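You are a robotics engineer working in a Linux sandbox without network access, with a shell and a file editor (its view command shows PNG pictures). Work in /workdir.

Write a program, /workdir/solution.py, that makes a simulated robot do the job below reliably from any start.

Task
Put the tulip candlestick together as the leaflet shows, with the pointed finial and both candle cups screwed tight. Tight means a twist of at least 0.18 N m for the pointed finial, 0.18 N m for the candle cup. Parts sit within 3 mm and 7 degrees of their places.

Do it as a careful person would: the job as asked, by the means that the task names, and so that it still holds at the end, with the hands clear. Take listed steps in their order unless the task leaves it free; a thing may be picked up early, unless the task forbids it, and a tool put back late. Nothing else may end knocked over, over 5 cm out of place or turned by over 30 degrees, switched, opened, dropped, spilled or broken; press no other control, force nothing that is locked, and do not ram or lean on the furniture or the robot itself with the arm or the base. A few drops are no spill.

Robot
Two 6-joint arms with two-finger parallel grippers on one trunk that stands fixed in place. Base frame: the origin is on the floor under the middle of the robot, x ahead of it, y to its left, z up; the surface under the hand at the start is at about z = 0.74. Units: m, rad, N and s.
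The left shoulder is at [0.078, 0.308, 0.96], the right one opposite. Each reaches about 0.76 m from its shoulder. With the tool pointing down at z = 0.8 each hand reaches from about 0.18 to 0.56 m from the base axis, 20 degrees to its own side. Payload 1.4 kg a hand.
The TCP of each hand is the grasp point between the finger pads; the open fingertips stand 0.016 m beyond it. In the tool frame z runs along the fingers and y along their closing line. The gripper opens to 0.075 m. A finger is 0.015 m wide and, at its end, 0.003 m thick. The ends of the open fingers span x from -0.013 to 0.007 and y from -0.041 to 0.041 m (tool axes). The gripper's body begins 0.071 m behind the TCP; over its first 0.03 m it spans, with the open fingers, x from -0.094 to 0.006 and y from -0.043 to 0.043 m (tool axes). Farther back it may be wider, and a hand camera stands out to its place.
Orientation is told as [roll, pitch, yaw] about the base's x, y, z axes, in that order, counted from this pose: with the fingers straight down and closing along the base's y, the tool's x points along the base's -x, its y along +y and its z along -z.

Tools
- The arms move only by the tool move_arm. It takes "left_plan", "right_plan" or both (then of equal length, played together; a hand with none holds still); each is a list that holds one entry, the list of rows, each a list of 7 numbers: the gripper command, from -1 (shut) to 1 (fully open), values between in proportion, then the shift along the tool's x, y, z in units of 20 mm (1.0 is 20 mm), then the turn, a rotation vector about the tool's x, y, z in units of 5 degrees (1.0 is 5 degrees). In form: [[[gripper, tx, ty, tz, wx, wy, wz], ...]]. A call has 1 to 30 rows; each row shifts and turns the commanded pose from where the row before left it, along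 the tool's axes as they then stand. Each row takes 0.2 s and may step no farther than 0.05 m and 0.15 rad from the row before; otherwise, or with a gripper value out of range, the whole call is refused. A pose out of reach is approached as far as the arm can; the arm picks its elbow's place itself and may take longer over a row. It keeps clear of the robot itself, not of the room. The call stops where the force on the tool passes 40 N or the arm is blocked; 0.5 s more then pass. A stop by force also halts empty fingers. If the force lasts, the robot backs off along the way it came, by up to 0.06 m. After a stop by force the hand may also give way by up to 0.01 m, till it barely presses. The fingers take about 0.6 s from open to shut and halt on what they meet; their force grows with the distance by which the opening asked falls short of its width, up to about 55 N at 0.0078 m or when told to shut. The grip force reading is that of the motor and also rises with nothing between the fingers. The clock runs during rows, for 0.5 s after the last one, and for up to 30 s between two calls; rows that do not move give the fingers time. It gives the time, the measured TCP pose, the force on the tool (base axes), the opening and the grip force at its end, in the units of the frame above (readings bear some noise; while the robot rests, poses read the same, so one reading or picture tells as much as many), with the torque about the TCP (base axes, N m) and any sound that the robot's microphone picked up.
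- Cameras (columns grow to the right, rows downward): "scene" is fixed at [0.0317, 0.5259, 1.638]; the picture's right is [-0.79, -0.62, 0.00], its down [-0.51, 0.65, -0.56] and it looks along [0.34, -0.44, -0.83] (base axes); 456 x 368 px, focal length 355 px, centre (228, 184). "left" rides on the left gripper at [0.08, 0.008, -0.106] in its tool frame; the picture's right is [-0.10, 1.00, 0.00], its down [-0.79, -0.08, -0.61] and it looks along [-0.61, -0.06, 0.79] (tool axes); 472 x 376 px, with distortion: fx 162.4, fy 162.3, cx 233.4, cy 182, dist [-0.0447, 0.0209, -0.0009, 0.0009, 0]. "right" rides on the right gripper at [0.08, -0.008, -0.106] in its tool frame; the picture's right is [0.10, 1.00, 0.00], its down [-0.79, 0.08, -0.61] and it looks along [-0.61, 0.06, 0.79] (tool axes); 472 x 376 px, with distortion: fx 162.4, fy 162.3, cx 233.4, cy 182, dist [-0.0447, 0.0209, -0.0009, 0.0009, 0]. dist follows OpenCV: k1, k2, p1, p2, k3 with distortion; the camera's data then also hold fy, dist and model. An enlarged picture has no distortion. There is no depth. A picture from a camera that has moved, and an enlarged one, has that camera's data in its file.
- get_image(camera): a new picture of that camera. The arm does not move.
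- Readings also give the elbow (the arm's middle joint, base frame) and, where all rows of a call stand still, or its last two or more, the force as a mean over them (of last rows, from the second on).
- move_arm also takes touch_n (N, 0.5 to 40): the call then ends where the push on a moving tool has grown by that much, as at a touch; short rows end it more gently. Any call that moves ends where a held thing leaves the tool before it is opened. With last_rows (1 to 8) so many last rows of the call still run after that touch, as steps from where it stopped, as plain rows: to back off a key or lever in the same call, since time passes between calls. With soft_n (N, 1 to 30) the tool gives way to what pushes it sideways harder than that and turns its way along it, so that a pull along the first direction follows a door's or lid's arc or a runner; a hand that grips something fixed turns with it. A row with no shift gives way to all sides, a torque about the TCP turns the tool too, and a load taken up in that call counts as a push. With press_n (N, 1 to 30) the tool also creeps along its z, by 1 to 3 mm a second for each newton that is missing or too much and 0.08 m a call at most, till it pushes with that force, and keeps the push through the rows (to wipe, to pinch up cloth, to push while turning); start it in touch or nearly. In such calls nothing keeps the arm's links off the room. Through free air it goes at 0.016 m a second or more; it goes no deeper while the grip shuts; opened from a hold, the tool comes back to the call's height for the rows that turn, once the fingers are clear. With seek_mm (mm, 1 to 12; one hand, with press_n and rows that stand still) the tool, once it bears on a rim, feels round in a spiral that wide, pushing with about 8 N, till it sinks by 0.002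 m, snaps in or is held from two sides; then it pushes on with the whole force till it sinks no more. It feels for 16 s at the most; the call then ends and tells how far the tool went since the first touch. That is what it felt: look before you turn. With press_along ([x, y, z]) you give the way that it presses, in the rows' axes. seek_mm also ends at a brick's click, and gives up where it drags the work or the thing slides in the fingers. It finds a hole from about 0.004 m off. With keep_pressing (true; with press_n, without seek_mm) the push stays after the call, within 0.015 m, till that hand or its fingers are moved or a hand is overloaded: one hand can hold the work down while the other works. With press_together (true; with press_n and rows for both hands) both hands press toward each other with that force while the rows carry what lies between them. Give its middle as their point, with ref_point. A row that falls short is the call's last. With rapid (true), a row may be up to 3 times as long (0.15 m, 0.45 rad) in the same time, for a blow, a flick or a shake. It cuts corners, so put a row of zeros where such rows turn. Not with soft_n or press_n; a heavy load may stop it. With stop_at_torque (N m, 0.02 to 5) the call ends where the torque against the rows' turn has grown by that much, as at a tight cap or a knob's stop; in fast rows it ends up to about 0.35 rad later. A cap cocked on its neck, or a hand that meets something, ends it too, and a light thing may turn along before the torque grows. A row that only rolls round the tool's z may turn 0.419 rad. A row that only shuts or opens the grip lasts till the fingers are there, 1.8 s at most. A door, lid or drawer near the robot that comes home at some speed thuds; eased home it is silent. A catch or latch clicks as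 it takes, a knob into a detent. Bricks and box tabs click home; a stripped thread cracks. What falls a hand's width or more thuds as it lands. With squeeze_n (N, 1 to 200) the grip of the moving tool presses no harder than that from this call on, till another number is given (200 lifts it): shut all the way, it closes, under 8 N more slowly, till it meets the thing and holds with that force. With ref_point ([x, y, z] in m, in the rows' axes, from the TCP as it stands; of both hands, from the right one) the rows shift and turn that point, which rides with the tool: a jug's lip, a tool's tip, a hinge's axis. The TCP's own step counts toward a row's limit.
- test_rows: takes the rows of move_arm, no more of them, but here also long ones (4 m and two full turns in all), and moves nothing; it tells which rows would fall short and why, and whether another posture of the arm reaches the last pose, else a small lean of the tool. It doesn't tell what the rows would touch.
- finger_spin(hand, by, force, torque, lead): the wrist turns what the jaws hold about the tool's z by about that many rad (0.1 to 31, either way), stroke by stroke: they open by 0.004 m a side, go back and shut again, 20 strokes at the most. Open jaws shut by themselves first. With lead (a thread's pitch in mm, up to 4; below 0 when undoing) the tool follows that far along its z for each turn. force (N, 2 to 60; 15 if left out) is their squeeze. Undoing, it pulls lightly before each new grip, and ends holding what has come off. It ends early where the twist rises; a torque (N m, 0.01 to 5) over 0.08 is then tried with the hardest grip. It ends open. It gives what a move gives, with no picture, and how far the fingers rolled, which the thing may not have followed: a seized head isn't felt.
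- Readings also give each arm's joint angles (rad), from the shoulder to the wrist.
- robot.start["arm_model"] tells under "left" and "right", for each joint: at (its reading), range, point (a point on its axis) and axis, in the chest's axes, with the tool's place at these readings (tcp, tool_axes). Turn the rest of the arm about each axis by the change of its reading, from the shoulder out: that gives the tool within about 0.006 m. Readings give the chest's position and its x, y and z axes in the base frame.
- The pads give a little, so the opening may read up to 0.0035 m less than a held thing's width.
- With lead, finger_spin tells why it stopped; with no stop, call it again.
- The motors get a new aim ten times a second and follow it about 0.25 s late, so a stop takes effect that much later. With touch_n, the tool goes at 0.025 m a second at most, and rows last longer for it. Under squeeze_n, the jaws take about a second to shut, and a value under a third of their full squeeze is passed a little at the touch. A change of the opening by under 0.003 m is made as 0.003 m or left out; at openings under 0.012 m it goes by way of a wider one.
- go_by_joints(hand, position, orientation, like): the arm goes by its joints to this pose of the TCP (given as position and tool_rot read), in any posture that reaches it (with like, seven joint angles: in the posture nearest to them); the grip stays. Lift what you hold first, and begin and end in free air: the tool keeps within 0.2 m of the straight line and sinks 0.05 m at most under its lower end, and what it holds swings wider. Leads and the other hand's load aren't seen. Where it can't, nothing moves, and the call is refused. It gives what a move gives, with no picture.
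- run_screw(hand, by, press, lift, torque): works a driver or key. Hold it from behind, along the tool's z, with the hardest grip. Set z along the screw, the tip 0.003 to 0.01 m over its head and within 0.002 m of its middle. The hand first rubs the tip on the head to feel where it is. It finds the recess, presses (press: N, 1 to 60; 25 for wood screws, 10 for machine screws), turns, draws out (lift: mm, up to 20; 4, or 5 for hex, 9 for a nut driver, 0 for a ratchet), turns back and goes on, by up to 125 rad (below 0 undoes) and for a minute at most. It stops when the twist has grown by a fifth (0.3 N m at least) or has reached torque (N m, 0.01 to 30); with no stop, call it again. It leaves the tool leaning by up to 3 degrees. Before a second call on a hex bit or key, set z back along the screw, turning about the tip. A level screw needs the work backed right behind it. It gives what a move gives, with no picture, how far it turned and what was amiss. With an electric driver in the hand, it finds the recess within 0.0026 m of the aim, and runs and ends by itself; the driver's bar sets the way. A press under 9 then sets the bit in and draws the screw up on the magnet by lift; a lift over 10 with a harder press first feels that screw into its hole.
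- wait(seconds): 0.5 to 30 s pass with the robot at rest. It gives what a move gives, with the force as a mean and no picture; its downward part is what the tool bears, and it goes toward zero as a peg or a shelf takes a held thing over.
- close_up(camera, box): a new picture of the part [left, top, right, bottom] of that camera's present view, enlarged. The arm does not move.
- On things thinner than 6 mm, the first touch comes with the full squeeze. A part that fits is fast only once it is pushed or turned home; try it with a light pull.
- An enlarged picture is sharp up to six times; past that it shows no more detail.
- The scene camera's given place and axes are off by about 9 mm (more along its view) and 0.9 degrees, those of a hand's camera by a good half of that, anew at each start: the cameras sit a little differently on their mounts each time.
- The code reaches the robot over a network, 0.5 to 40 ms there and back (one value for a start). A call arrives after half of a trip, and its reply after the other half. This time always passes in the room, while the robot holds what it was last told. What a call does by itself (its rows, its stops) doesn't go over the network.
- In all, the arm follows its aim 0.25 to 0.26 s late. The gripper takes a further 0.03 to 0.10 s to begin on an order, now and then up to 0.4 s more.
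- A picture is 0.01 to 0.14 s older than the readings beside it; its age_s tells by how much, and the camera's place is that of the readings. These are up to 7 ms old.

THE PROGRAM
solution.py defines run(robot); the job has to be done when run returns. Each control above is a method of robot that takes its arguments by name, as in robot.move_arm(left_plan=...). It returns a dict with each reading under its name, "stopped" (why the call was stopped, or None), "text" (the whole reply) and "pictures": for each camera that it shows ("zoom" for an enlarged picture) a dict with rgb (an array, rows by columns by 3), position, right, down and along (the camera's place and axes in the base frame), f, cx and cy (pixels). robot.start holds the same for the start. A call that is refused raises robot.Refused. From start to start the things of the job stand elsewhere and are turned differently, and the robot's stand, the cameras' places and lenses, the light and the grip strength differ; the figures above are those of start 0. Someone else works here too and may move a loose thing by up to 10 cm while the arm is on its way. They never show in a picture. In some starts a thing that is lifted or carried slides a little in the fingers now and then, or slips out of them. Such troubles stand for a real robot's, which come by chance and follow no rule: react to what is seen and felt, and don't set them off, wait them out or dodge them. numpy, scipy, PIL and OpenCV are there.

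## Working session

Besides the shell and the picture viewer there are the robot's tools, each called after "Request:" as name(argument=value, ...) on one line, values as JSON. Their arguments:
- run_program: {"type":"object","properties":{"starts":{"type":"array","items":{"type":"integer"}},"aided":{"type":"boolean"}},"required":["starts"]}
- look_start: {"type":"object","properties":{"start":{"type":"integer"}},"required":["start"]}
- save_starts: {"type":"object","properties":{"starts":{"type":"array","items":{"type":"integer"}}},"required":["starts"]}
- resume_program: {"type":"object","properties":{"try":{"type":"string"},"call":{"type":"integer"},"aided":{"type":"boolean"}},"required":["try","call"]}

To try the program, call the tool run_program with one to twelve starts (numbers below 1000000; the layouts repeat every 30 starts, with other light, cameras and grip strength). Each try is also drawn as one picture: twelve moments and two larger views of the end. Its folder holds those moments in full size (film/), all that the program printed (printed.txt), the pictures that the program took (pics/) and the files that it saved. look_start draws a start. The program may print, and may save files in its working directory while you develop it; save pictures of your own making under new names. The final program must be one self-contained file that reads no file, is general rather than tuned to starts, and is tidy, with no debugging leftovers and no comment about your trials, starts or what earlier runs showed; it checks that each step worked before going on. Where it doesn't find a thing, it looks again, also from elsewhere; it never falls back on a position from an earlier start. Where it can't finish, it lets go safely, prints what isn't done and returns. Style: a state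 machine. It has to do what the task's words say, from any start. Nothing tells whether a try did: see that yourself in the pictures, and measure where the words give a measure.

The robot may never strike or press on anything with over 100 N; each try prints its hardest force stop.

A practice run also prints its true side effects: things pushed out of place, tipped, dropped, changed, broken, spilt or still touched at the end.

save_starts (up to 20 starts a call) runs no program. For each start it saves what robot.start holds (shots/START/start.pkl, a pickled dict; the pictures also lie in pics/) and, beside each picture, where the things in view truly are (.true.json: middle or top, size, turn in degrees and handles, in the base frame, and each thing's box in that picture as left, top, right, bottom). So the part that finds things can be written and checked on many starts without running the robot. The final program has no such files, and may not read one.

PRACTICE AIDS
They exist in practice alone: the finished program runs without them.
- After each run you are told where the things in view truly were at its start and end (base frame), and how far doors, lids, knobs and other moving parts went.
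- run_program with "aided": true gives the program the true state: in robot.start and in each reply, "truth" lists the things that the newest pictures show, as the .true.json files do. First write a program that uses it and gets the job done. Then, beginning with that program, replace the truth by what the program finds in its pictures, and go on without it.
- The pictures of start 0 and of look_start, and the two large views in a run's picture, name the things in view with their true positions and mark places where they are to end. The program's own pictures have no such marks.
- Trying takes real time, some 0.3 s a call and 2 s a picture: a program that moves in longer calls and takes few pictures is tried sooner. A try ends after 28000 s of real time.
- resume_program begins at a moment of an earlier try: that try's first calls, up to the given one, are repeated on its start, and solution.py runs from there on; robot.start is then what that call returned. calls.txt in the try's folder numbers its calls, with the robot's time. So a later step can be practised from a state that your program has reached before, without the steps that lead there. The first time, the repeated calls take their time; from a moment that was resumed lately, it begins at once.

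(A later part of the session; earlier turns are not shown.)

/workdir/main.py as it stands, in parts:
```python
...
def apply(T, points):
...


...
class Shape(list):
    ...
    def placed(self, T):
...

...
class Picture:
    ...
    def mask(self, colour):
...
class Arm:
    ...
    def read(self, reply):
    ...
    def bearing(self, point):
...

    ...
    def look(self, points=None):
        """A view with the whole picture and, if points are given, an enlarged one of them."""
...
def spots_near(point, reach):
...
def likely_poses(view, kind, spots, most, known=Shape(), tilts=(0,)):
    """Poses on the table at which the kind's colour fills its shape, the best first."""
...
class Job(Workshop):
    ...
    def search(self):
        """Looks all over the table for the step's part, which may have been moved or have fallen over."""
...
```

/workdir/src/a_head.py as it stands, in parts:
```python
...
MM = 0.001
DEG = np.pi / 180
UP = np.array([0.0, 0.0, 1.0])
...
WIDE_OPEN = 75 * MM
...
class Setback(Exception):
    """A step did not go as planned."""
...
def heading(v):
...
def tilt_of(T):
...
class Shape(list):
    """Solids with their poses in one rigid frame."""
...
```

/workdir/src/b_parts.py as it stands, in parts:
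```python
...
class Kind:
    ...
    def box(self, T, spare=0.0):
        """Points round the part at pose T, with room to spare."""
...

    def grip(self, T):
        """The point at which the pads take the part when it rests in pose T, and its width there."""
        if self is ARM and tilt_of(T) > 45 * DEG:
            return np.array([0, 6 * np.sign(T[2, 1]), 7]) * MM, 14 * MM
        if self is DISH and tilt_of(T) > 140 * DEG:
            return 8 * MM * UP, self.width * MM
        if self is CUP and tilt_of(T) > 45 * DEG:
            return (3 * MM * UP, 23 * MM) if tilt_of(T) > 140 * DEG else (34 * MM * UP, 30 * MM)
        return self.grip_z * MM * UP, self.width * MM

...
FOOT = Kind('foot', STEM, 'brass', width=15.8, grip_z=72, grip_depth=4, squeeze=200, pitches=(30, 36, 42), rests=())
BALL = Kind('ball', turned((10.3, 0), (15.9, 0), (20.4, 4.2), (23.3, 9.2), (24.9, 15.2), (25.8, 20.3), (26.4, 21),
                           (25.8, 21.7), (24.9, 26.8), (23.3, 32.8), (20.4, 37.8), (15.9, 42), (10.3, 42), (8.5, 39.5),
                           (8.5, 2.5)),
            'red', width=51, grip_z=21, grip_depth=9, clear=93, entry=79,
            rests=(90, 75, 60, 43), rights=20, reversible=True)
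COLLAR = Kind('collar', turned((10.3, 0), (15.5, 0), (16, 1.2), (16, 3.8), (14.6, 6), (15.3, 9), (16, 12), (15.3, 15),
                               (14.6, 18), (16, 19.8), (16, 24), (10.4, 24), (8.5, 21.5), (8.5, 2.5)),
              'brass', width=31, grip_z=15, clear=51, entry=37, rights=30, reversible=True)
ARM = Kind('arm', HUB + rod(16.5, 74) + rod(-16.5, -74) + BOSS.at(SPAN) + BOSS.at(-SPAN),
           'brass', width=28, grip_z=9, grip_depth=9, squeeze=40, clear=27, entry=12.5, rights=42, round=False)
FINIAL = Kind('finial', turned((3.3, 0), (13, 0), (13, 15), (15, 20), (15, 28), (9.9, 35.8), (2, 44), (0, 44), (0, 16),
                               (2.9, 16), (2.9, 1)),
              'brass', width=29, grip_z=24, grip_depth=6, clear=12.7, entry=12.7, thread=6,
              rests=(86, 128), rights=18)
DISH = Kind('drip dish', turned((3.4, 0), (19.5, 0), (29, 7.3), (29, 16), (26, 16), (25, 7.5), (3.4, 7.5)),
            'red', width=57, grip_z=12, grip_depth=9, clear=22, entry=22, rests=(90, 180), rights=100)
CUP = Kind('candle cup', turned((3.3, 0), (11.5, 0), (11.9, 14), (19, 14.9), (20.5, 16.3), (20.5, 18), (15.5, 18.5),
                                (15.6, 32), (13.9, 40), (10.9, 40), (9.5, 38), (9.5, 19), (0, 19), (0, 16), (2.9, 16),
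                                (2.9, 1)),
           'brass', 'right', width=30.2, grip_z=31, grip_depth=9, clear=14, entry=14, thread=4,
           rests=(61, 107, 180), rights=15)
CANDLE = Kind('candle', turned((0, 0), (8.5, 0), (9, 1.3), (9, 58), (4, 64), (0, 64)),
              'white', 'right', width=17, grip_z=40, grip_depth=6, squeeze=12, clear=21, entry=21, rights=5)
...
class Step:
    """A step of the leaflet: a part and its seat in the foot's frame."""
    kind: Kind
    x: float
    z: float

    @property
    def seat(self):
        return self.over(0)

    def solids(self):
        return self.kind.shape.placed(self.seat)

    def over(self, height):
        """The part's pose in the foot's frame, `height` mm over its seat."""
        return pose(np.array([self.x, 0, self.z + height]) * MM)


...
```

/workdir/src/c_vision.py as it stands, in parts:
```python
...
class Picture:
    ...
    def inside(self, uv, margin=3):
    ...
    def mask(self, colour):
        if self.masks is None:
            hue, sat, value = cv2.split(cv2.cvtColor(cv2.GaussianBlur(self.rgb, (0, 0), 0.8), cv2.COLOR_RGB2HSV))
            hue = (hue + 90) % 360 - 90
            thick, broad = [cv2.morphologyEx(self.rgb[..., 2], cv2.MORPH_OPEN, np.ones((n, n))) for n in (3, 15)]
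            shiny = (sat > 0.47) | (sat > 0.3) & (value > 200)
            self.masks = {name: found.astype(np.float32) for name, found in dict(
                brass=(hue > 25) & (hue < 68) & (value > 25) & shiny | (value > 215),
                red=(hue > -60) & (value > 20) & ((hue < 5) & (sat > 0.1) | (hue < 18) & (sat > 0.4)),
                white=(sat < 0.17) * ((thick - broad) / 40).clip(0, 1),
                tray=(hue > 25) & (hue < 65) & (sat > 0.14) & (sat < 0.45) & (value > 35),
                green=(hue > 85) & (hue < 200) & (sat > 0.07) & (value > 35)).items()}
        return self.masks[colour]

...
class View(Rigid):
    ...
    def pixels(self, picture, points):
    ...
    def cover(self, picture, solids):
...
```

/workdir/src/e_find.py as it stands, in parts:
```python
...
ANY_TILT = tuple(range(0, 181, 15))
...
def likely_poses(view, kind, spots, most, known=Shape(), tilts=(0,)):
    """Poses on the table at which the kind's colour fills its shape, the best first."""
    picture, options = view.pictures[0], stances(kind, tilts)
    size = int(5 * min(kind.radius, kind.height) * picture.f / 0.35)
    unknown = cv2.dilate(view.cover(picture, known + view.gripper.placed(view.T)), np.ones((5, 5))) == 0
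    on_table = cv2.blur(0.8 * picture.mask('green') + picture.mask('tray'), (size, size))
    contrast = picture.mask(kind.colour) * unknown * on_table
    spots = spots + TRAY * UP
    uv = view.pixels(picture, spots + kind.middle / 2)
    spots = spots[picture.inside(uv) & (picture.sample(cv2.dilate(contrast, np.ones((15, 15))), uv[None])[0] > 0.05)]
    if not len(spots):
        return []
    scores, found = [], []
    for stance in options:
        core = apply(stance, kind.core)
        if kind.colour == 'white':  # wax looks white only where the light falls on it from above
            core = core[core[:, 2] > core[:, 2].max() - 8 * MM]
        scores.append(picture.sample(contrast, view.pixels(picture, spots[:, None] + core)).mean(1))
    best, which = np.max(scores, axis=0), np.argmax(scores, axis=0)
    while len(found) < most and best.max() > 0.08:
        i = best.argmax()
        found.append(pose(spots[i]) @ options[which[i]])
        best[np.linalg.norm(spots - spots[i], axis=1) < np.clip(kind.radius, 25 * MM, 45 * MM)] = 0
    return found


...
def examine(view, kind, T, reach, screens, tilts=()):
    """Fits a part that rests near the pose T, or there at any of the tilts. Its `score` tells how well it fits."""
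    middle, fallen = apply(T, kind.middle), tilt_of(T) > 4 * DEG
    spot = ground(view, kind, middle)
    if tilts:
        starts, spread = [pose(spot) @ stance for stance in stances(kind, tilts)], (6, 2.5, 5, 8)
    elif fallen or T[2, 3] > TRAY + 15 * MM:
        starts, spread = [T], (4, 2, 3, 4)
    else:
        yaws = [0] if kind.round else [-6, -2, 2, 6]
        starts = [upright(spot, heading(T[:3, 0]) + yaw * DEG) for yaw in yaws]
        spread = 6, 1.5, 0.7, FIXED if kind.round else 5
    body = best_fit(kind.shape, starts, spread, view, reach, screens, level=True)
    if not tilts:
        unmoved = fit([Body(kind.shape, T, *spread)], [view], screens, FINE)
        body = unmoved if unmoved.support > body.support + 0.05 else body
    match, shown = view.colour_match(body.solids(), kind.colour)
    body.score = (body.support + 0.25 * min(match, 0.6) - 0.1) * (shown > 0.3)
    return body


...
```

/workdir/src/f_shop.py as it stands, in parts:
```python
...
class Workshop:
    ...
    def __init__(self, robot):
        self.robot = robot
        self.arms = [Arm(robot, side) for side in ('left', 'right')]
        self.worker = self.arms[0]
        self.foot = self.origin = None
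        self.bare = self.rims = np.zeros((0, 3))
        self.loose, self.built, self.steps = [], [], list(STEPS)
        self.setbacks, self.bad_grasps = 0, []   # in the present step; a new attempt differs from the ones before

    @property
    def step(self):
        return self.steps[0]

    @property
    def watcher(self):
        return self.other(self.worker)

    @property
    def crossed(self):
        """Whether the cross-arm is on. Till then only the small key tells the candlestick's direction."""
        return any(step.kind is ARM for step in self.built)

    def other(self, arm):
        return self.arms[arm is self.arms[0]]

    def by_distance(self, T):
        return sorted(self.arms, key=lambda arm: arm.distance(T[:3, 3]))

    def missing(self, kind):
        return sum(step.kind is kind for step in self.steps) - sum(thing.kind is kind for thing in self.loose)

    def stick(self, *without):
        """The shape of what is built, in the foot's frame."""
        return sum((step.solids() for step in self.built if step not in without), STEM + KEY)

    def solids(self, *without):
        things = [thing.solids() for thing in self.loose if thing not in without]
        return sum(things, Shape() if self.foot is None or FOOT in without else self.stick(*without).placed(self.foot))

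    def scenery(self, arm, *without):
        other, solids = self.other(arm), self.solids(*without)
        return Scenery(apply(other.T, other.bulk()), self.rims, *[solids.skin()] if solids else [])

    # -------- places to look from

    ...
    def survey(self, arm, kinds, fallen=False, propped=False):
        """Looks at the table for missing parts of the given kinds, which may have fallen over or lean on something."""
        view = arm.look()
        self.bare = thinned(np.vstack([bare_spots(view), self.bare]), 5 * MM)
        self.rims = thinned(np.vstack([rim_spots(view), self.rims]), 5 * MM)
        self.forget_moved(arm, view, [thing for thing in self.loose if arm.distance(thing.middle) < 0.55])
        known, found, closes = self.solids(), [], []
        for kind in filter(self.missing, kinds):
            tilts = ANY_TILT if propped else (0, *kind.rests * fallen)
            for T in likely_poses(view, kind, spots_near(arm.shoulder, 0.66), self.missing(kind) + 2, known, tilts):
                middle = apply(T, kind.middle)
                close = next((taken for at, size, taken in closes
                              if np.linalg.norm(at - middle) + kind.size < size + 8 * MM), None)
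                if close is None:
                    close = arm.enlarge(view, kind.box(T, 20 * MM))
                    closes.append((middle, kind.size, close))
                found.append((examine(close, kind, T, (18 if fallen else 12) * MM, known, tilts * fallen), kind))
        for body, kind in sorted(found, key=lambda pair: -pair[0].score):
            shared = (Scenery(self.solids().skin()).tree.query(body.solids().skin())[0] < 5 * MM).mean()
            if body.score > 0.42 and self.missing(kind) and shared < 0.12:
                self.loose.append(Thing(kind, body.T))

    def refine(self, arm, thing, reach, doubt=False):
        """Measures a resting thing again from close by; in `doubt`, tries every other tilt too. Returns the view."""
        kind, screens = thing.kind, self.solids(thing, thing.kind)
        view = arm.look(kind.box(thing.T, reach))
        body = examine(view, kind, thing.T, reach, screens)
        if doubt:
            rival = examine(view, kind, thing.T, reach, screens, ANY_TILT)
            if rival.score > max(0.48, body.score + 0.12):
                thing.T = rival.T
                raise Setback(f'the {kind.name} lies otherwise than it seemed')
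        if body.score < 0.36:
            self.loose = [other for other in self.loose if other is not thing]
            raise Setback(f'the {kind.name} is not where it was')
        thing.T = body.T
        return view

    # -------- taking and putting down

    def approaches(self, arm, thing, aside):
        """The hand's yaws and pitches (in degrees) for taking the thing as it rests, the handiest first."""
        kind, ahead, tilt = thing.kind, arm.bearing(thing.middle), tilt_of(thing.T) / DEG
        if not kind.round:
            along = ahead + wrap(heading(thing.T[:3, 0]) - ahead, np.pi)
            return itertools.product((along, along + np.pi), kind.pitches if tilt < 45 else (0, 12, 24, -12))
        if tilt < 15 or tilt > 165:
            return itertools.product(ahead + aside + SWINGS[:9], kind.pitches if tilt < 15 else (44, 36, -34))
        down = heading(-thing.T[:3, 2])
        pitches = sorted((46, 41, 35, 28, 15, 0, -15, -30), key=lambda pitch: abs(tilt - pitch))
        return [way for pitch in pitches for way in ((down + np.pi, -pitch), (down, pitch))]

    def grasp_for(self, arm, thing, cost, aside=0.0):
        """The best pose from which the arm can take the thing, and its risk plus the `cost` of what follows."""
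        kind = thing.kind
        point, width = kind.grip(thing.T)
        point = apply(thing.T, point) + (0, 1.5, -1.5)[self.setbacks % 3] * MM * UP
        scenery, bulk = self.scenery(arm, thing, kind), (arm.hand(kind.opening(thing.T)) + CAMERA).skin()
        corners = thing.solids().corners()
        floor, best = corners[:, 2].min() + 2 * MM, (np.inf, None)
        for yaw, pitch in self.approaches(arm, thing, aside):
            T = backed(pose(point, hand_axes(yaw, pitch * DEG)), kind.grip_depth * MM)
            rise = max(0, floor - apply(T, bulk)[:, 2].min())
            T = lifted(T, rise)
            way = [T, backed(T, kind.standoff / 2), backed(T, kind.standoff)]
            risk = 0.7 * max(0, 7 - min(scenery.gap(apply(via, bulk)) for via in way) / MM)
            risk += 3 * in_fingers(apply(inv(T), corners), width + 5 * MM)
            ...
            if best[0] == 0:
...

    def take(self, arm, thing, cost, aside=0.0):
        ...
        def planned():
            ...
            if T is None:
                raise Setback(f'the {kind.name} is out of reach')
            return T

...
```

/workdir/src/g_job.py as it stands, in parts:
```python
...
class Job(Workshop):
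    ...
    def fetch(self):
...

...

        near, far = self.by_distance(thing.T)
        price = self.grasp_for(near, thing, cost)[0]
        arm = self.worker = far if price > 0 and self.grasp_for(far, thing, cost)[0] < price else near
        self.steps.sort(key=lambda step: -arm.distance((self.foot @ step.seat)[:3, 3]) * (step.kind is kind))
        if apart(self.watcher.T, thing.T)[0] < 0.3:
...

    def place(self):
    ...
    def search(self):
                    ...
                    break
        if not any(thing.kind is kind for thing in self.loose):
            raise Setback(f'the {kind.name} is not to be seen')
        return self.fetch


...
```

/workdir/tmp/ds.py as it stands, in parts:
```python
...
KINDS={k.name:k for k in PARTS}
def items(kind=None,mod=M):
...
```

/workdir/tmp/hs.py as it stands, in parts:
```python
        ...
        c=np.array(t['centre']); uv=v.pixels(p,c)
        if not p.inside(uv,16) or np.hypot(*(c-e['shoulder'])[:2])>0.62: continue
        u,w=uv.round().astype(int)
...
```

View /workdir/tmp/m.png

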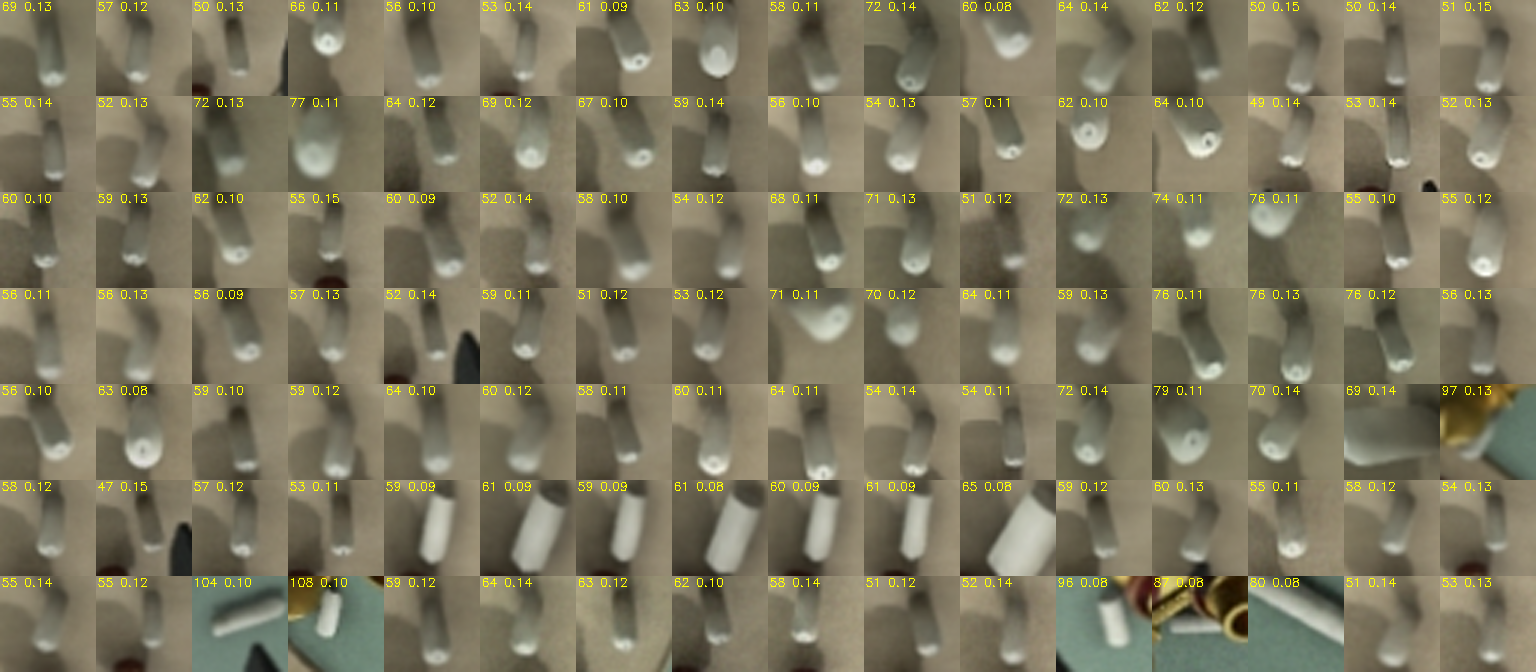

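```bash
cd /workdir && cat > tmp/rank.py <<'E'
from ds import *
import collections
res=collections.defaultdict(list); bad=[]
for e,v,known,tr in items(sys.argv[1] if len(sys.argv)>1 else None):
    kind=KINDS[e['kind']]; p=v.pictures[0]; free=v.cover(p,known+v.gripper.placed(v.T))==0; T=None
    srch='search' in e['state']
    for t in tr:
        c=np.array(t['centre']); uv=v.pixels(p,c)
        if not p.inside(uv,8) or np.hypot(*(c-e['shoulder'])[:2])>0.64: continue
        u,w=uv.round().astype(int)
        if not free[w,u]: continue
        if T is None: T=likely_poses(v,kind,spots_near(e['shoulder'],0.66),12,known,(0,*kind.rests*srch))
        ds=[np.hypot(*(apply(x,kind.middle)-c)[:2]) for x in T]
        r=next((i for i,x in enumerate(ds) if x<0.035),99); res[(kind.name,srch)].append(r)
        if r>len(tr)+1: bad.append((e['run'][5:],e['n'],r))
for k,r in res.items(): r=np.array(r); print(k,len(r),'top1',(r<1).sum(),'top3',(r<3).sum(),'top4',(r<4).sum(),'top6',(r<6).sum(),'top12',(r<12).sum())
print(' '.join(f"{a.replace('_start','/')}:{b}={c}" for a,b,c in bad))
E
python3 tmp/rank.py; sed -i "s/white=(sat < 0.17) \* /white=(sat < 0.17) * (hue < 115) * /" src/c_vision.py; ./build.sh; python3 tmp/rank.py candle
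```

```text
('candle', False) 278 top1 100 top3 207 top4 227 top6 257 top12 274
('collar', True) 16 top1 14 top3 15 top4 15 top6 15 top12 16
('drip dish', True) 17 top1 12 top3 17 top4 17 top6 17 top12 17
('ball', True) 9 top1 9 top3 9 top4 9 top6 9 top12 9
('arm', True) 6 top1 2 top3 3 top4 4 top6 4 top12 5
('finial', True) 8 top1 7 top3 8 top4 8 top6 8 top12 8
('candle cup', True) 10 top1 6 top3 10 top4 10 top6 10 top12 10
('candle', True) 68 top1 8 top3 14 top4 16 top6 20 top12 39
('shade', True) 7 top1 5 top3 6 top4 7 top6 7 top12 7
020/8:63=8 020/8:77=4 026/8:63=6 026/8:77=4 029/4:84=7 030/35:73=4 030/37:78=5 031/41:79=5 031/41:93=4 031/41:98=8 031/41:180=4 031/41:199=4 031/42:153=5 031/42:167=99 031/43:165=4 031/45:164=4 031/67:64=6 031/67:175=5 031/67:307=3 033/46:91=10 033/46:346=9 033/49:204=5 033/49:219=5 033/50:93=4 033/50:354=99 033/51:88=11 033/51:212=4 033/54:100=7 033/54:196=5 033/54:211=7 033/54:211=5 033/55:88=4 033/57:104=4 035/60:97=4 035/60:112=6 035/62:213=99 035/62:228=99 035/62:228=6 035/62:234=6 035/64:100=4 035/65:88=6 040/70:184=4 040/71:85=4 040/71:206=4 040/71:221=4 040/71:227=99 040/71:227=4 040/71:662=8 040/72:1141=99 040/72:1149=10 040/72:1157=99 040/72:1157=10 040/72:1198=8 040/72:1206=4 040/72:1214=99 040/73:89=10 040/73:104=4 040/73:204=7 040/73:1054=99 040/73:1200=99 040/73:1216=99 040/73:1257=7 040/73:1269=99 040/73:1310=7 040/73:1326=99 040/73:1406=99 040/73:1422=99 040/73:1463=9 040/73:1475=99 040/73:1515=7 040/73:1531=99 040/73:1562=99 040/73:1602=6 040/73:1614=99 040/73:1707=7 040/73:1723=99 040/73:1754=99 040/73:1770=99 040/74:1173=99 040/74:1173=4 040/76:82=5 040/76:103=11 040/76:218=4 040/76:218=9 040/76:1142=10 040/76:1183=99 040/76:1183=99 040/76:1192=7 040/78:1098=3 040/81:1125=99 040/81:1141=8 040/81:1149=99 040/81:1157=99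 040/81:1165=7 040/81:1173=9 040/81:1181=10 040/81:1244=99 040/81:1284=99 040/81:1304=99 040/81:1312=99 040/81:1392=99 040/81:1416=99 040/81:1424=7 040/81:1432=7 040/81:1440=10 040/81:1448=10 040/81:1619=5 040/81:1716=4
('candle', False) 278 top1 135 top3 268 top4 273 top6 274 top12 277
('candle', True) 68 top1 37 top3 57 top4 60 top6 60 top12 61
031/42:167=99 035/60:112=6 035/62:213=7 035/62:228=10 035/62:234=4 040/72:1141=99 040/72:1157=99 040/72:1198=99 040/72:1214=99 040/81:1149=8 040/81:1304=99 040/81:1312=99 040/81:1416=99
```

```bash
cd /workdir && cat > tmp/lk.py <<'E'
from ds import *
want=[a.split(':') for a in sys.argv[1:]]; K=[]
for e,v,known,tr in items():
    if not any(e['run'].endswith('start'+a) and e['n']==int(b) for a,b in want): continue
    kind=KINDS[e['kind']]; p=v.pictures[0]; r=likely_poses(v,kind,spots_near(e['shoulder'],0.66),4,known,(0,*kind.rests*('search' in e['state'])))
    im=p.rgb.clip(0,255).astype(np.uint8)[...,::-1].copy()
    for T in r: u,w=v.pixels(p,apply(T,kind.middle)); cv2.circle(im,(int(u),int(w)),7,(0,0,255),1)
    for t in tr: u,w=v.pixels(p,np.array(t['centre'])); cv2.circle(im,(int(u),int(w)),16,(255,255,0),1)
    m=cv2.cvtColor((p.mask(kind.colour)*255).astype(np.uint8),8); m[v.cover(p,known+v.gripper.placed(v.T))>0]//=2; m[...,0][v.cover(p,known+v.gripper.placed(v.T))>0]=120
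    K.append(np.hstack([im,m])[:240,:])
while len(K)%2: K.append(K[0]*0)
cv2.imwrite('tmp/m.png',np.vstack([np.hstack(K[i:i+2]) for i in range(0,len(K),2)]))
E
python3 tmp/lk.py 72:1141 72:1157 81:1149 81:1304 81:1416 62:228 42:167 60:112
```

```text
(no output)
```

View /workdir/tmp/m.png

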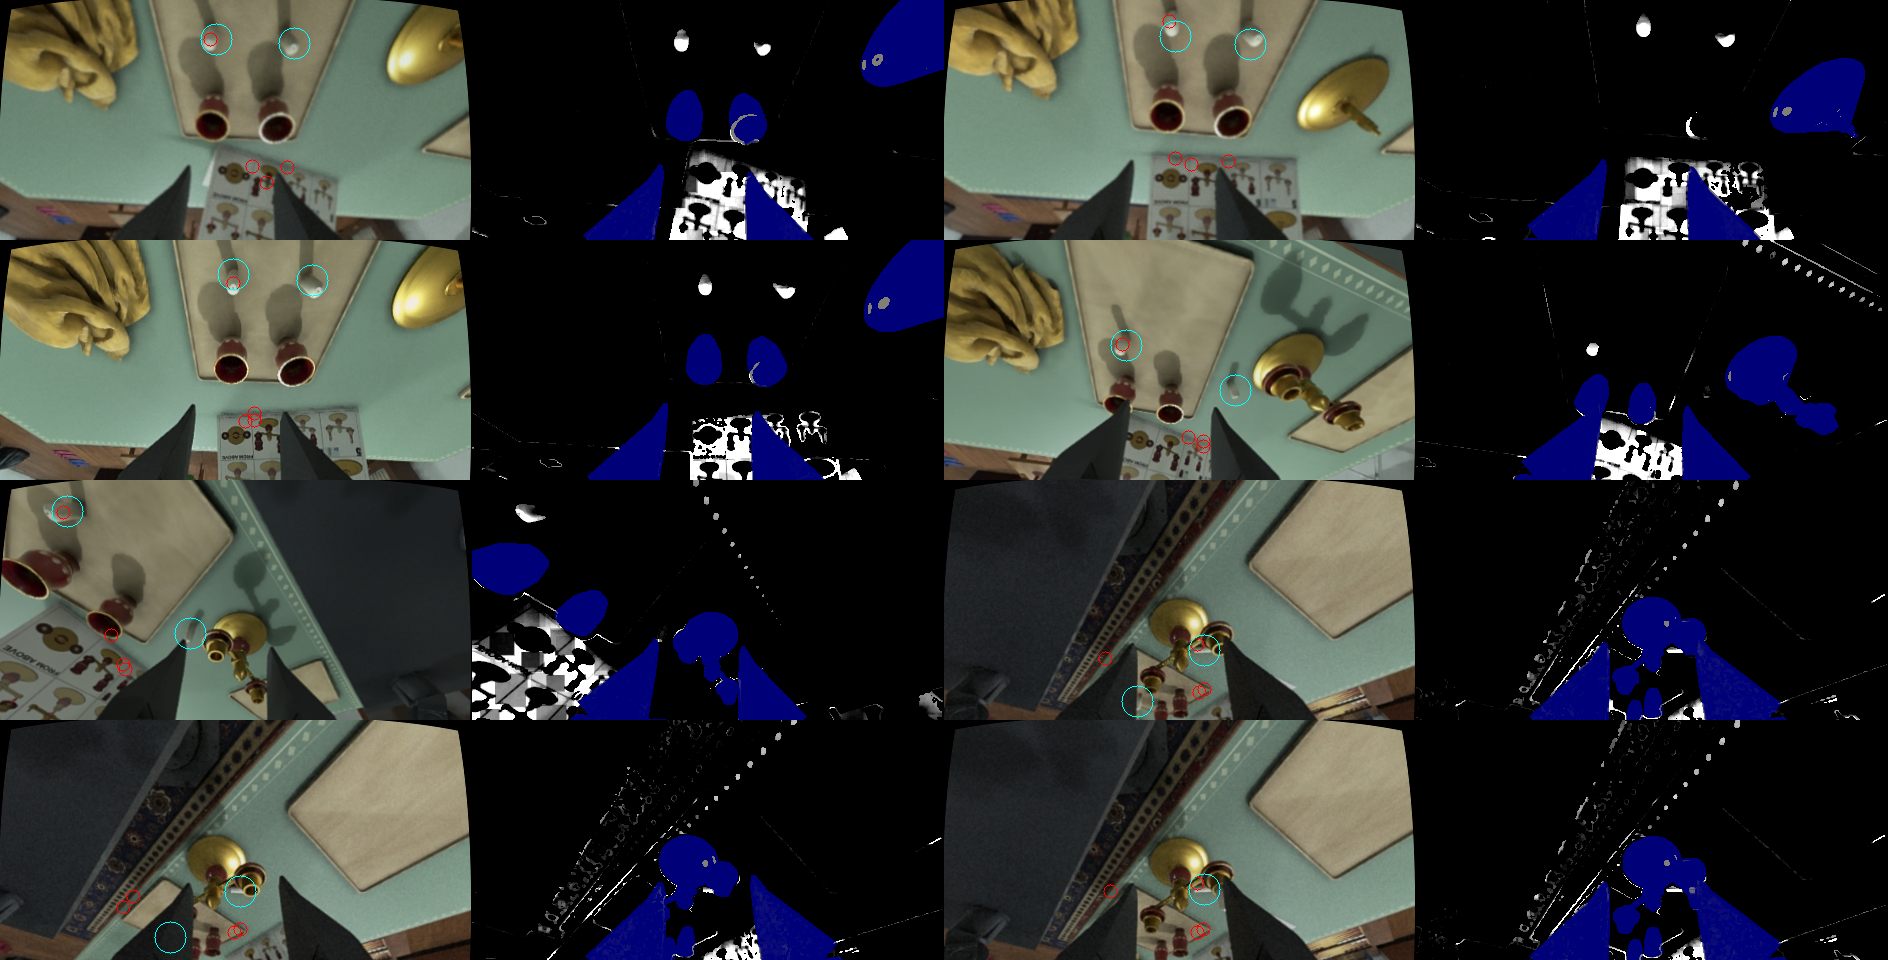

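```bash
cd /workdir && python3 - <<'E'
p='src/c_vision.py'; s=open(p).read()
s=s.replace("""            thick, broad = [cv2.morphologyEx(self.rgb[..., 2], cv2.MORPH_OPEN, np.ones((n, n))) for n in (3, 15)]
""","""            tints = self.rgb @ np.float32([[0, 0, 1 / 40], [1 / 16, -1 / 16, 0]]).T  # bluer than a tray, less green than cloth
            thick, broad = [cv2.morphologyEx(tints, cv2.MORPH_OPEN, np.ones((n, n))) for n in (3, 15)]
""").replace("((thick - broad) / 40).clip(0, 1)","(thick - broad).max(2).clip(0, 1)")
open(p,'w').write(s)
E
./build.sh; python3 tmp/rank.py candle; sed -i "s/contrast = picture.mask(kind.colour) \* unknown \* on_table/contrast = picture.mask(kind.colour) * unknown * on_table ** 2/" src/e_find.py; ./build.sh; python3 tmp/rank.py; python3 tmp/lk.py 72:1141 72:1157 81:1149 81:1304 62:228 42:167
```

```text
('candle', False) 278 top1 135 top3 268 top4 273 top6 275 top12 277
('candle', True) 68 top1 36 top3 57 top4 63 top6 64 top12 65
031/42:167=99 035/60:112=5 035/62:213=7 035/62:228=11 035/62:234=4 040/72:1157=4 040/81:1149=11 040/81:1304=99 040/81:1312=99 040/81:1416=99 040/81:1448=3
('candle', False) 278 top1 135 top3 271 top4 274 top6 275 top12 278
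('collar', True) 16 top1 15 top3 16 top4 16 top6 16 top12 16
('drip dish', True) 17 top1 12 top3 17 top4 17 top6 17 top12 17
('ball', True) 9 top1 9 top3 9 top4 9 top6 9 top12 9
('arm', True) 6 top1 3 top3 4 top4 4 top6 4 top12 5
('finial', True) 8 top1 7 top3 8 top4 8 top6 8 top12 8
('candle cup', True) 10 top1 6 top3 10 top4 10 top6 10 top12 10
('candle', True) 68 top1 26 top3 42 top4 48 top6 55 top12 64
('shade', True) 7 top1 5 top3 7 top4 7 top6 7 top12 7
031/42:167=8 033/46:346=7 033/50:354=99 033/54:100=6 035/60:242=5 035/62:228=11 040/72:1157=8 040/73:1216=7 040/73:1269=10 040/73:1326=8 040/73:1422=6 040/73:1475=5 040/73:1531=8 040/73:1614=6 040/73:1723=5 040/73:1770=7 040/76:1192=5 040/81:1125=5 040/81:1149=99 040/81:1165=5 040/81:1181=5 040/81:1304=99 040/81:1312=99 040/81:1392=3 040/81:1416=99 040/81:1432=4 040/81:1448=10
```

View /workdir/tmp/m.png

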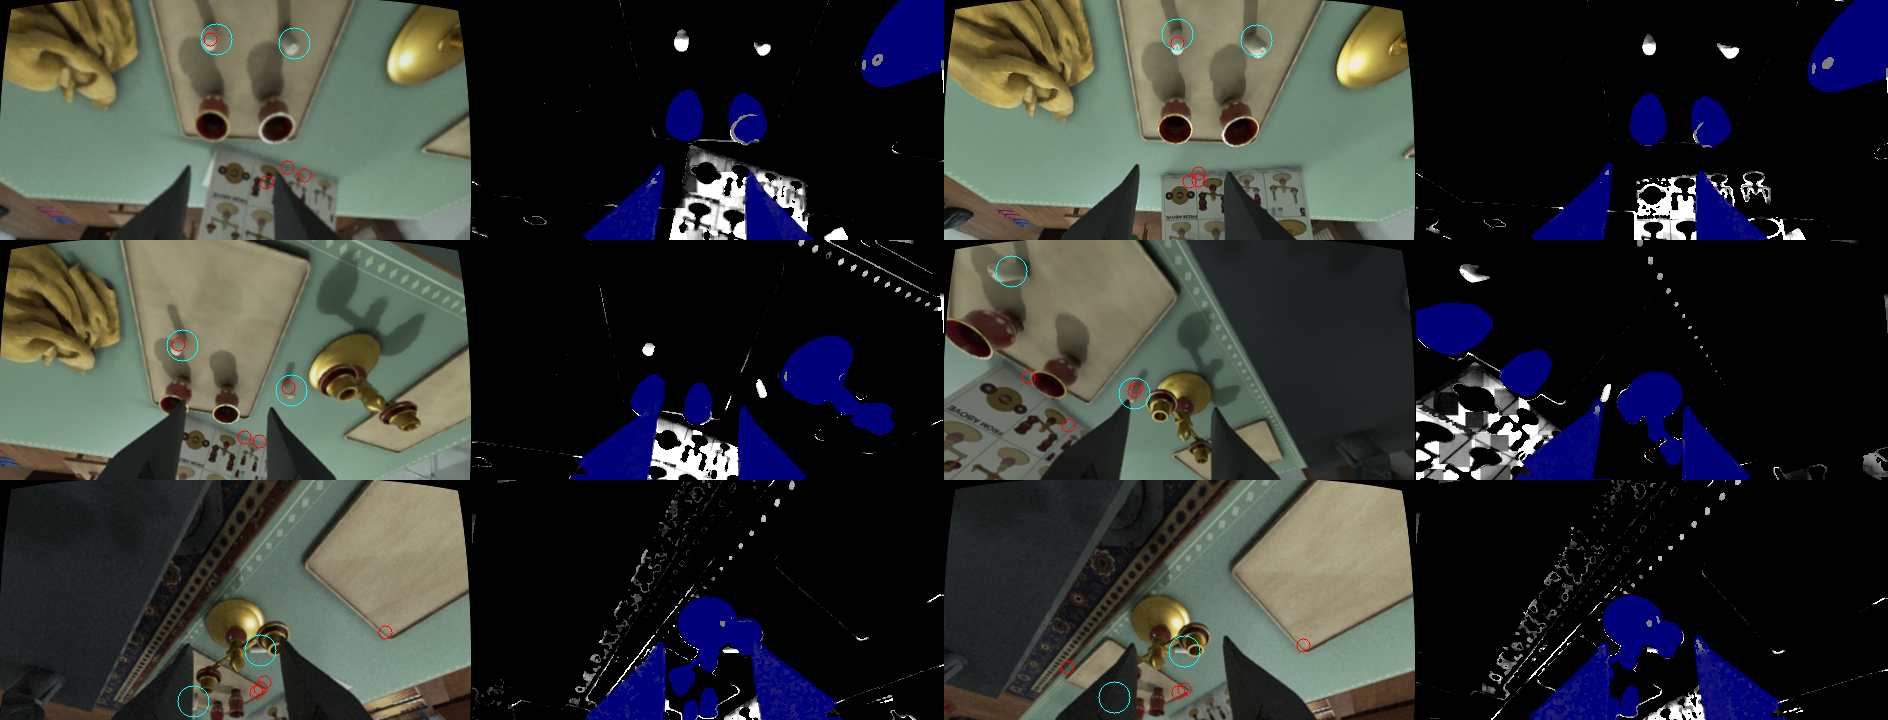

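```bash
cd /workdir && sed -i "s/on_table \*\* 2/on_table/" src/e_find.py && python3 - <<'E'
p='src/c_vision.py'; s=open(p).read()
a=s.index("            tints = "); b=s.index("            shiny =")
s=s[:a]+"""            tints = self.rgb @ np.float32([[0, 0, 1 / 40], [1 / 16, -1 / 16, 0]]).T  # wax against tray and cloth
            thick, broad = [cv2.morphologyEx(tints, cv2.MORPH_OPEN, np.ones((n, n))) for n in (3, 15)]
            pale = (sat < 0.17) * (hue < 115) * (thick - broad).max(2).clip(0, 1)
"""+s[b:]
s=s.replace("white=(sat < 0.17) * (hue < 115) * (thick - broad).max(2).clip(0, 1),","white=pale * (1 - 2.5 * cv2.blur(pale, (55, 55))).clip(0),  # small things only, not the leaflet")
open(p,'w').write(s)
E
./build.sh; python3 tmp/rank.py candle; awk 'length>120' src/*.py
cat runs/03[135]*/log.txt runs/040*/log.txt | grep "  exam" | python3 -c "
import sys,re,collections,numpy as np
T=collections.defaultdict(list);F=[]
for l in sys.stdin:
    m=re.search(r'exam (.*?) \[.*sup ([\d.]+) score ([-\d.]+) n (\d+) err\[(.*?)\]',l)
    if not m: continue
    e=np.linalg.norm([float(x) for x in m[5].split()]); n=int(m[4]); s=float(m[3])
    if e<15 and s>0.3: T[m[1]].append(n)
    elif e>40 and s>0.42: F.append((m[1],s,n))
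for k,v in T.items(): print(k,len(v),sorted(v)[:6])
print(sorted(F))"
```

```text
('candle', False) 278 top1 139 top3 277 top4 277 top6 278 top12 278
('candle', True) 68 top1 34 top3 54 top4 60 top6 64 top12 66
035/62:228=4 040/73:1216=5 040/73:1326=3 040/73:1422=3 040/73:1531=3 040/81:1149=10 040/81:1165=4 040/81:1181=4 040/81:1304=99 040/81:1312=6 040/81:1416=99 040/81:1432=5 040/81:1448=3
arm 184 [574, 605, 608, 610, 626, 631]
ball 184 [221, 226, 227, 227, 228, 228]
drip dish 445 [251, 269, 275, 311, 320, 338]
finial 243 [80, 81, 83, 83, 83, 83]
collar 287 [197, 198, 198, 202, 202, 203]
shade 380 [329, 413, 415, 421, 454, 457]
candle 592 [159, 181, 194, 196, 196, 196]
candle cup 406 [309, 325, 331, 337, 340, 340]
foot 118 [653, 658, 688, 695, 695, 700]
[('ball', 0.43, 397), ('ball', 0.43, 404), ('candle', 0.43, 197), ('candle', 0.43, 201), ('candle', 0.43, 205), ('candle', 0.43, 220), ('candle', 0.44, 197), ('candle', 0.44, 197), ('candle', 0.44, 204), ('candle', 0.44, 204), ('candle', 0.44, 218), ('candle', 0.45, 196), ('candle', 0.45, 197), ('candle', 0.45, 205), ('candle', 0.45, 205), ('candle', 0.45, 217), ('candle', 0.46, 27), ('candle', 0.46, 205), ('candle', 0.47, 11), ('candle', 0.47, 222), ('candle', 0.47, 222), ('candle', 0.48, 205), ('candle', 0.48, 220), ('candle', 0.48, 225), ('candle', 0.49, 29), ('candle', 0.49, 36), ('candle', 0.5, 33), ('candle', 0.5, 89), ('candle', 0.5, 223), ('candle', 0.51, 25), ('candle', 0.51, 204), ('candle', 0.54, 223), ('candle', 0.55, 25), ('candle', 0.56, 29), ('candle', 0.56, 30), ('candle', 0.57, 24), ('candle', 0.57, 138), ('candle', 0.57, 196), ('candle', 0.61, 60), ('candle', 0.61, 87), ('candle', 0.66, 102), ('candle', 0.69, 55), ('candle', 0.77, 143), ('collar', 0.43, 166), ('collar', 0.45, 198), ('collar', 0.45, 293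), ('collar', 0.45, 304), ('collar', 0.46, 290), ('collar', 0.48, 334), ('collar', 0.56, 284), ('collar', 0.59, 321), ('collar', 0.6, 317), ('finial', 0.43, 85), ('finial', 0.44, 85), ('finial', 0.45, 87), ('finial', 0.45, 94), ('finial', 0.45, 156), ('finial', 0.46, 85), ('finial', 0.46, 98), ('finial', 0.47, 84), ('finial', 0.47, 85), ('finial', 0.47, 89), ('finial', 0.47, 149), ('finial', 0.48, 84), ('finial', 0.49, 81), ('finial', 0.49, 87), ('finial', 0.5, 81), ('finial', 0.5, 85), ('finial', 0.51, 81), ('finial', 0.51, 81), ('finial', 0.51, 87), ('finial', 0.51, 91), ('finial', 0.52, 80), ('finial', 0.52, 80), ('finial', 0.52, 81), ('finial', 0.52, 88), ('finial', 0.53, 78), ('finial', 0.53, 81), ('finial', 0.53, 143), ('finial', 0.54, 78), ('finial', 0.54, 79), ('finial', 0.54, 79), ('finial', 0.54, 80), ('finial', 0.54, 81), ('finial', 0.54, 84), ('finial', 0.54, 85), ('finial', 0.54, 90), ('finial', 0.55, 76), ('finial', 0.55, 80), ('finial', 0.55, 81), ('finial', 0.55, 81), ('finial', 0.55, 81), ('finial', 0.55, 84), ('finial', 0.55, 88), ('finial', 0.56, 76), ('finial', 0.56, 77), ('finial', 0.56, 79), ('finial', 0.56, 79), ('finial', 0.56, 80), ('finial', 0.56, 80), ('finial', 0.56, 80), ('finial', 0.56, 80), ('finial', 0.56, 81), ('finial', 0.56, 90), ('finial', 0.57, 76), ('finial', 0.57, 79), ('finial', 0.57, 80), ('finial', 0.58, 108), ('finial', 0.58, 129), ('finial', 0.59, 78), ('finial', 0.61, 76), ('finial', 0.61, 100), ('finial', 0.62, 76), ('finial', 0.63, 76)]
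```

```bash
cd /workdir && python3 - <<'E'
import re
def sub(p,a,b,n=1):
    s=open(p).read(); assert s.count(a)>=1,(p,a); open(p,'w').write(s.replace(a,b) if n==0 else s.replace(a,b,n))
p='src/b_parts.py'; s=open(p).read()
a=s.index("\n    def grip(self, T):"); b=s.index("\n\nSTEM = ")
s=s[:a]+s[b:]
s=s.replace("""    kind: Kind
    T: np.ndarray

    def solids(self):
        return self.kind.shape.placed(self.T)
""","""    kind: Kind
    T: np.ndarray
    endwise: bool = False   # whether it is to be taken by its ends, as when it has rolled against something

    def solids(self):
        return self.kind.shape.placed(self.T)
""").rstrip('\n')+'''

    @property
    def tilt(self):
        return tilt_of(self.T) / DEG

    @property
    def has_free_ends(self):
        return self.kind in (BALL, COLLAR, FINIAL, CANDLE) and abs(self.tilt - 90) < 12

    def grip(self):
        """The point at which the pads take the part as it rests, and its width there."""
        kind = self.kind
        if self.endwise:
            return kind.middle, kind.height
        if kind is ARM and self.tilt > 45:
            return np.array([0, 6 * np.sign(self.T[2, 1]), 7]) * MM, 14 * MM
        if kind is DISH and self.tilt > 140:
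            return 8 * MM * UP, kind.width * MM
        if kind is CUP and self.tilt > 45:
            return (3 * MM * UP, 23 * MM) if self.tilt > 140 else (34 * MM * UP, 30 * MM)
        return kind.grip_z * MM * UP, kind.width * MM

    def opening(self):
        """How far to open for it: less if it has fallen over, as it may then lie close to other things."""
        return min(WIDE_OPEN, self.grip()[1] + (26 if self.tilt < 45 else 15) * MM)

'''
open(p,'w').write(s)
p='src/f_shop.py'
sub(p,"kind.grip(thing.T)","thing.grip()",0); sub(p,"kind.opening(thing.T)","thing.opening()",0)
sub(p,"""        kind, ahead, tilt = thing.kind, arm.bearing(thing.middle), tilt_of(thing.T) / DEG
""","""        kind, ahead, tilt = thing.kind, arm.bearing(thing.middle), thing.tilt
""")
sub(p,"""        down = heading(-thing.T[:3, 2])
""","""        down = heading(-thing.T[:3, 2])
        if thing.endwise:
            return itertools.product((down + np.pi / 2, down - np.pi / 2), (12, 0, 25, -12, 40, -25))
""")
sub(p,"""        self.setbacks, self.bad_grasps = 0, []   # in the present step; a new attempt differs from the ones before
""","""        # What went wrong in the present step, so that a new attempt differs from the ones before.
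        self.setbacks, self.bad_grasps, self.duds = 0, [], Shape()
""")
sub(p,"""        known, found, closes = self.solids(), [], []
""","""        known, spots, found, closes = self.solids(), spots_near(arm.shoulder, 0.66), [], []
""")
sub(p,"likely_poses(view, kind, spots_near(arm.shoulder, 0.66), self.missing(kind) + 2, known, tilts)","likely_poses(view, kind, spots, self.missing(kind) + 2 + fallen, known + self.duds, tilts)")
s=open(p).read(); a=s.index("    def refine("); b=s.index("    # -------- taking and putting down")
s=s[:a]+'''    def dismiss(self, thing, reason):
        """Forgets a thing. If this is not the first setback, the next search passes over its place."""
        self.loose = [other for other in self.loose if other is not thing]
        if self.setbacks and thing.kind is not FOOT:
            self.duds += thing.solids()
        raise Setback(f'the {thing.kind.name} is {reason}')

    def refine(self, arm, thing, reach, doubt=False):
        """Measures a resting thing again from close by; in `doubt`, tries every other tilt too. Returns the view."""
        kind, screens = thing.kind, self.solids(thing, thing.kind)
        view = arm.look(kind.box(thing.T, reach))
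        body = examine(view, kind, thing.T, reach, screens)
        if doubt and (self.bad_grasps or body.score < 0.36):
            rival = examine(view, kind, thing.T, reach, screens, ANY_TILT)
            if rival.score > max(0.48, body.score + 0.12):
                thing.T = rival.T
                raise Setback(f'the {kind.name} lies otherwise than it seemed')
        if body.score < 0.36:
            self.dismiss(thing, 'not where it was')
        thing.T = body.T
        return view

'''+s[b:]
s=s.replace("""                raise Setback(f'the {kind.name} is out of reach')
            return T""","""                self.dismiss(thing, 'out of reach')
            return T""")
open(p,'w').write(s)
sub('src/e_find.py',"* (shown > 0.3)","* (shown > 0.3 and body.count > 60)")
p='src/g_job.py'
sub(p,"""        near, far = self.by_distance(thing.T)
        price = self.grasp_for(near, thing, cost)[0]
        arm = self.worker = far if price > 0 and self.grasp_for(far, thing, cost)[0] < price else near
""","""        prices = {}
        for endwise, arm in itertools.product({False, thing.has_free_ends}, self.by_distance(thing.T)):
            if min(prices.values(), default=1) > 0:
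                thing.endwise = endwise
                prices[endwise, arm] = self.grasp_for(arm, thing, cost)[0] - 3 * endwise * (len(self.bad_grasps) % 2)
        thing.endwise, self.worker = min(prices, key=prices.get)
        arm = self.worker
""".replace("{False, thing.has_free_ends}","sorted({False, thing.has_free_ends})"))
sub(p,"self.setbacks, self.bad_grasps = 0, []","self.setbacks, self.bad_grasps, self.duds = 0, [], Shape()")
sub(p,"""        if not any(thing.kind is kind for thing in self.loose):
""","""        self.duds = Shape() if self.missing(kind) else self.duds
        if not any(thing.kind is kind for thing in self.loose):
""")
E
./build.sh; awk 'length>120' src/*.py; grep -n "class Shape" -A22 src/a_head.py; cat fresh.py; cat resume.txt
```

```text
225:class Shape(list):
226-    """Solids with their poses in one rigid frame."""
227-
228-    @classmethod
229-    def of(cls, *solids):
230-        return cls((solid, np.eye(4)) for solid in solids)
231-
232-    def __add__(self, other):
233-        return Shape([*self, *other])
234-
235-    def placed(self, T):
236-        return Shape((solid, T @ place) for solid, place in self)
237-
238-    def at(self, x, y=0, z=0):
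239-        return self.placed(pose(np.array([x, y, z]) * MM))
240-
241-    def corners(self):
242-        return np.vstack([apply(place, solid.corners) for solid, place in self])
243-
244-    def skin(self):
245-        return np.vstack([apply(place, solid.skin) for solid, place in self])
246-
247-    def hides(self, points, eye):
# dev only: a new Job at a moment of an unaided try
def _fresh(robot):
    S.t0=time.time(); S.save=True; c=CONF['fresh']
    start=pickle.load(open(f"/workdir/shots/{c['start']}/start.pkl",'rb'))
    S.robot=Tap(robot,start,True); j=S.job=Job(S.robot)
    for a in j.arms:
        a.command=a.read(robot.start); a.goal=a.aim=a.q; a.adrift=True; a.anchor()
    j.built,j.steps=list(STEPS[:c['built']]),list(STEPS[c['built']:]); j.foot_placed=True; j.foot=upright([0.34,0,TABLE],np.pi/2)
    j.setbacks=1
    try: j.run()
    except Exception: traceback.print_exc(file=sys.stdout)
    log('END',f'real {time.time()-S.t0:.0f}')
import dev
dev.go=lambda robot,state=None,save=True: _fresh(robot)
/workdir/runs/020_start17/st/0583_fetch.pkl
```

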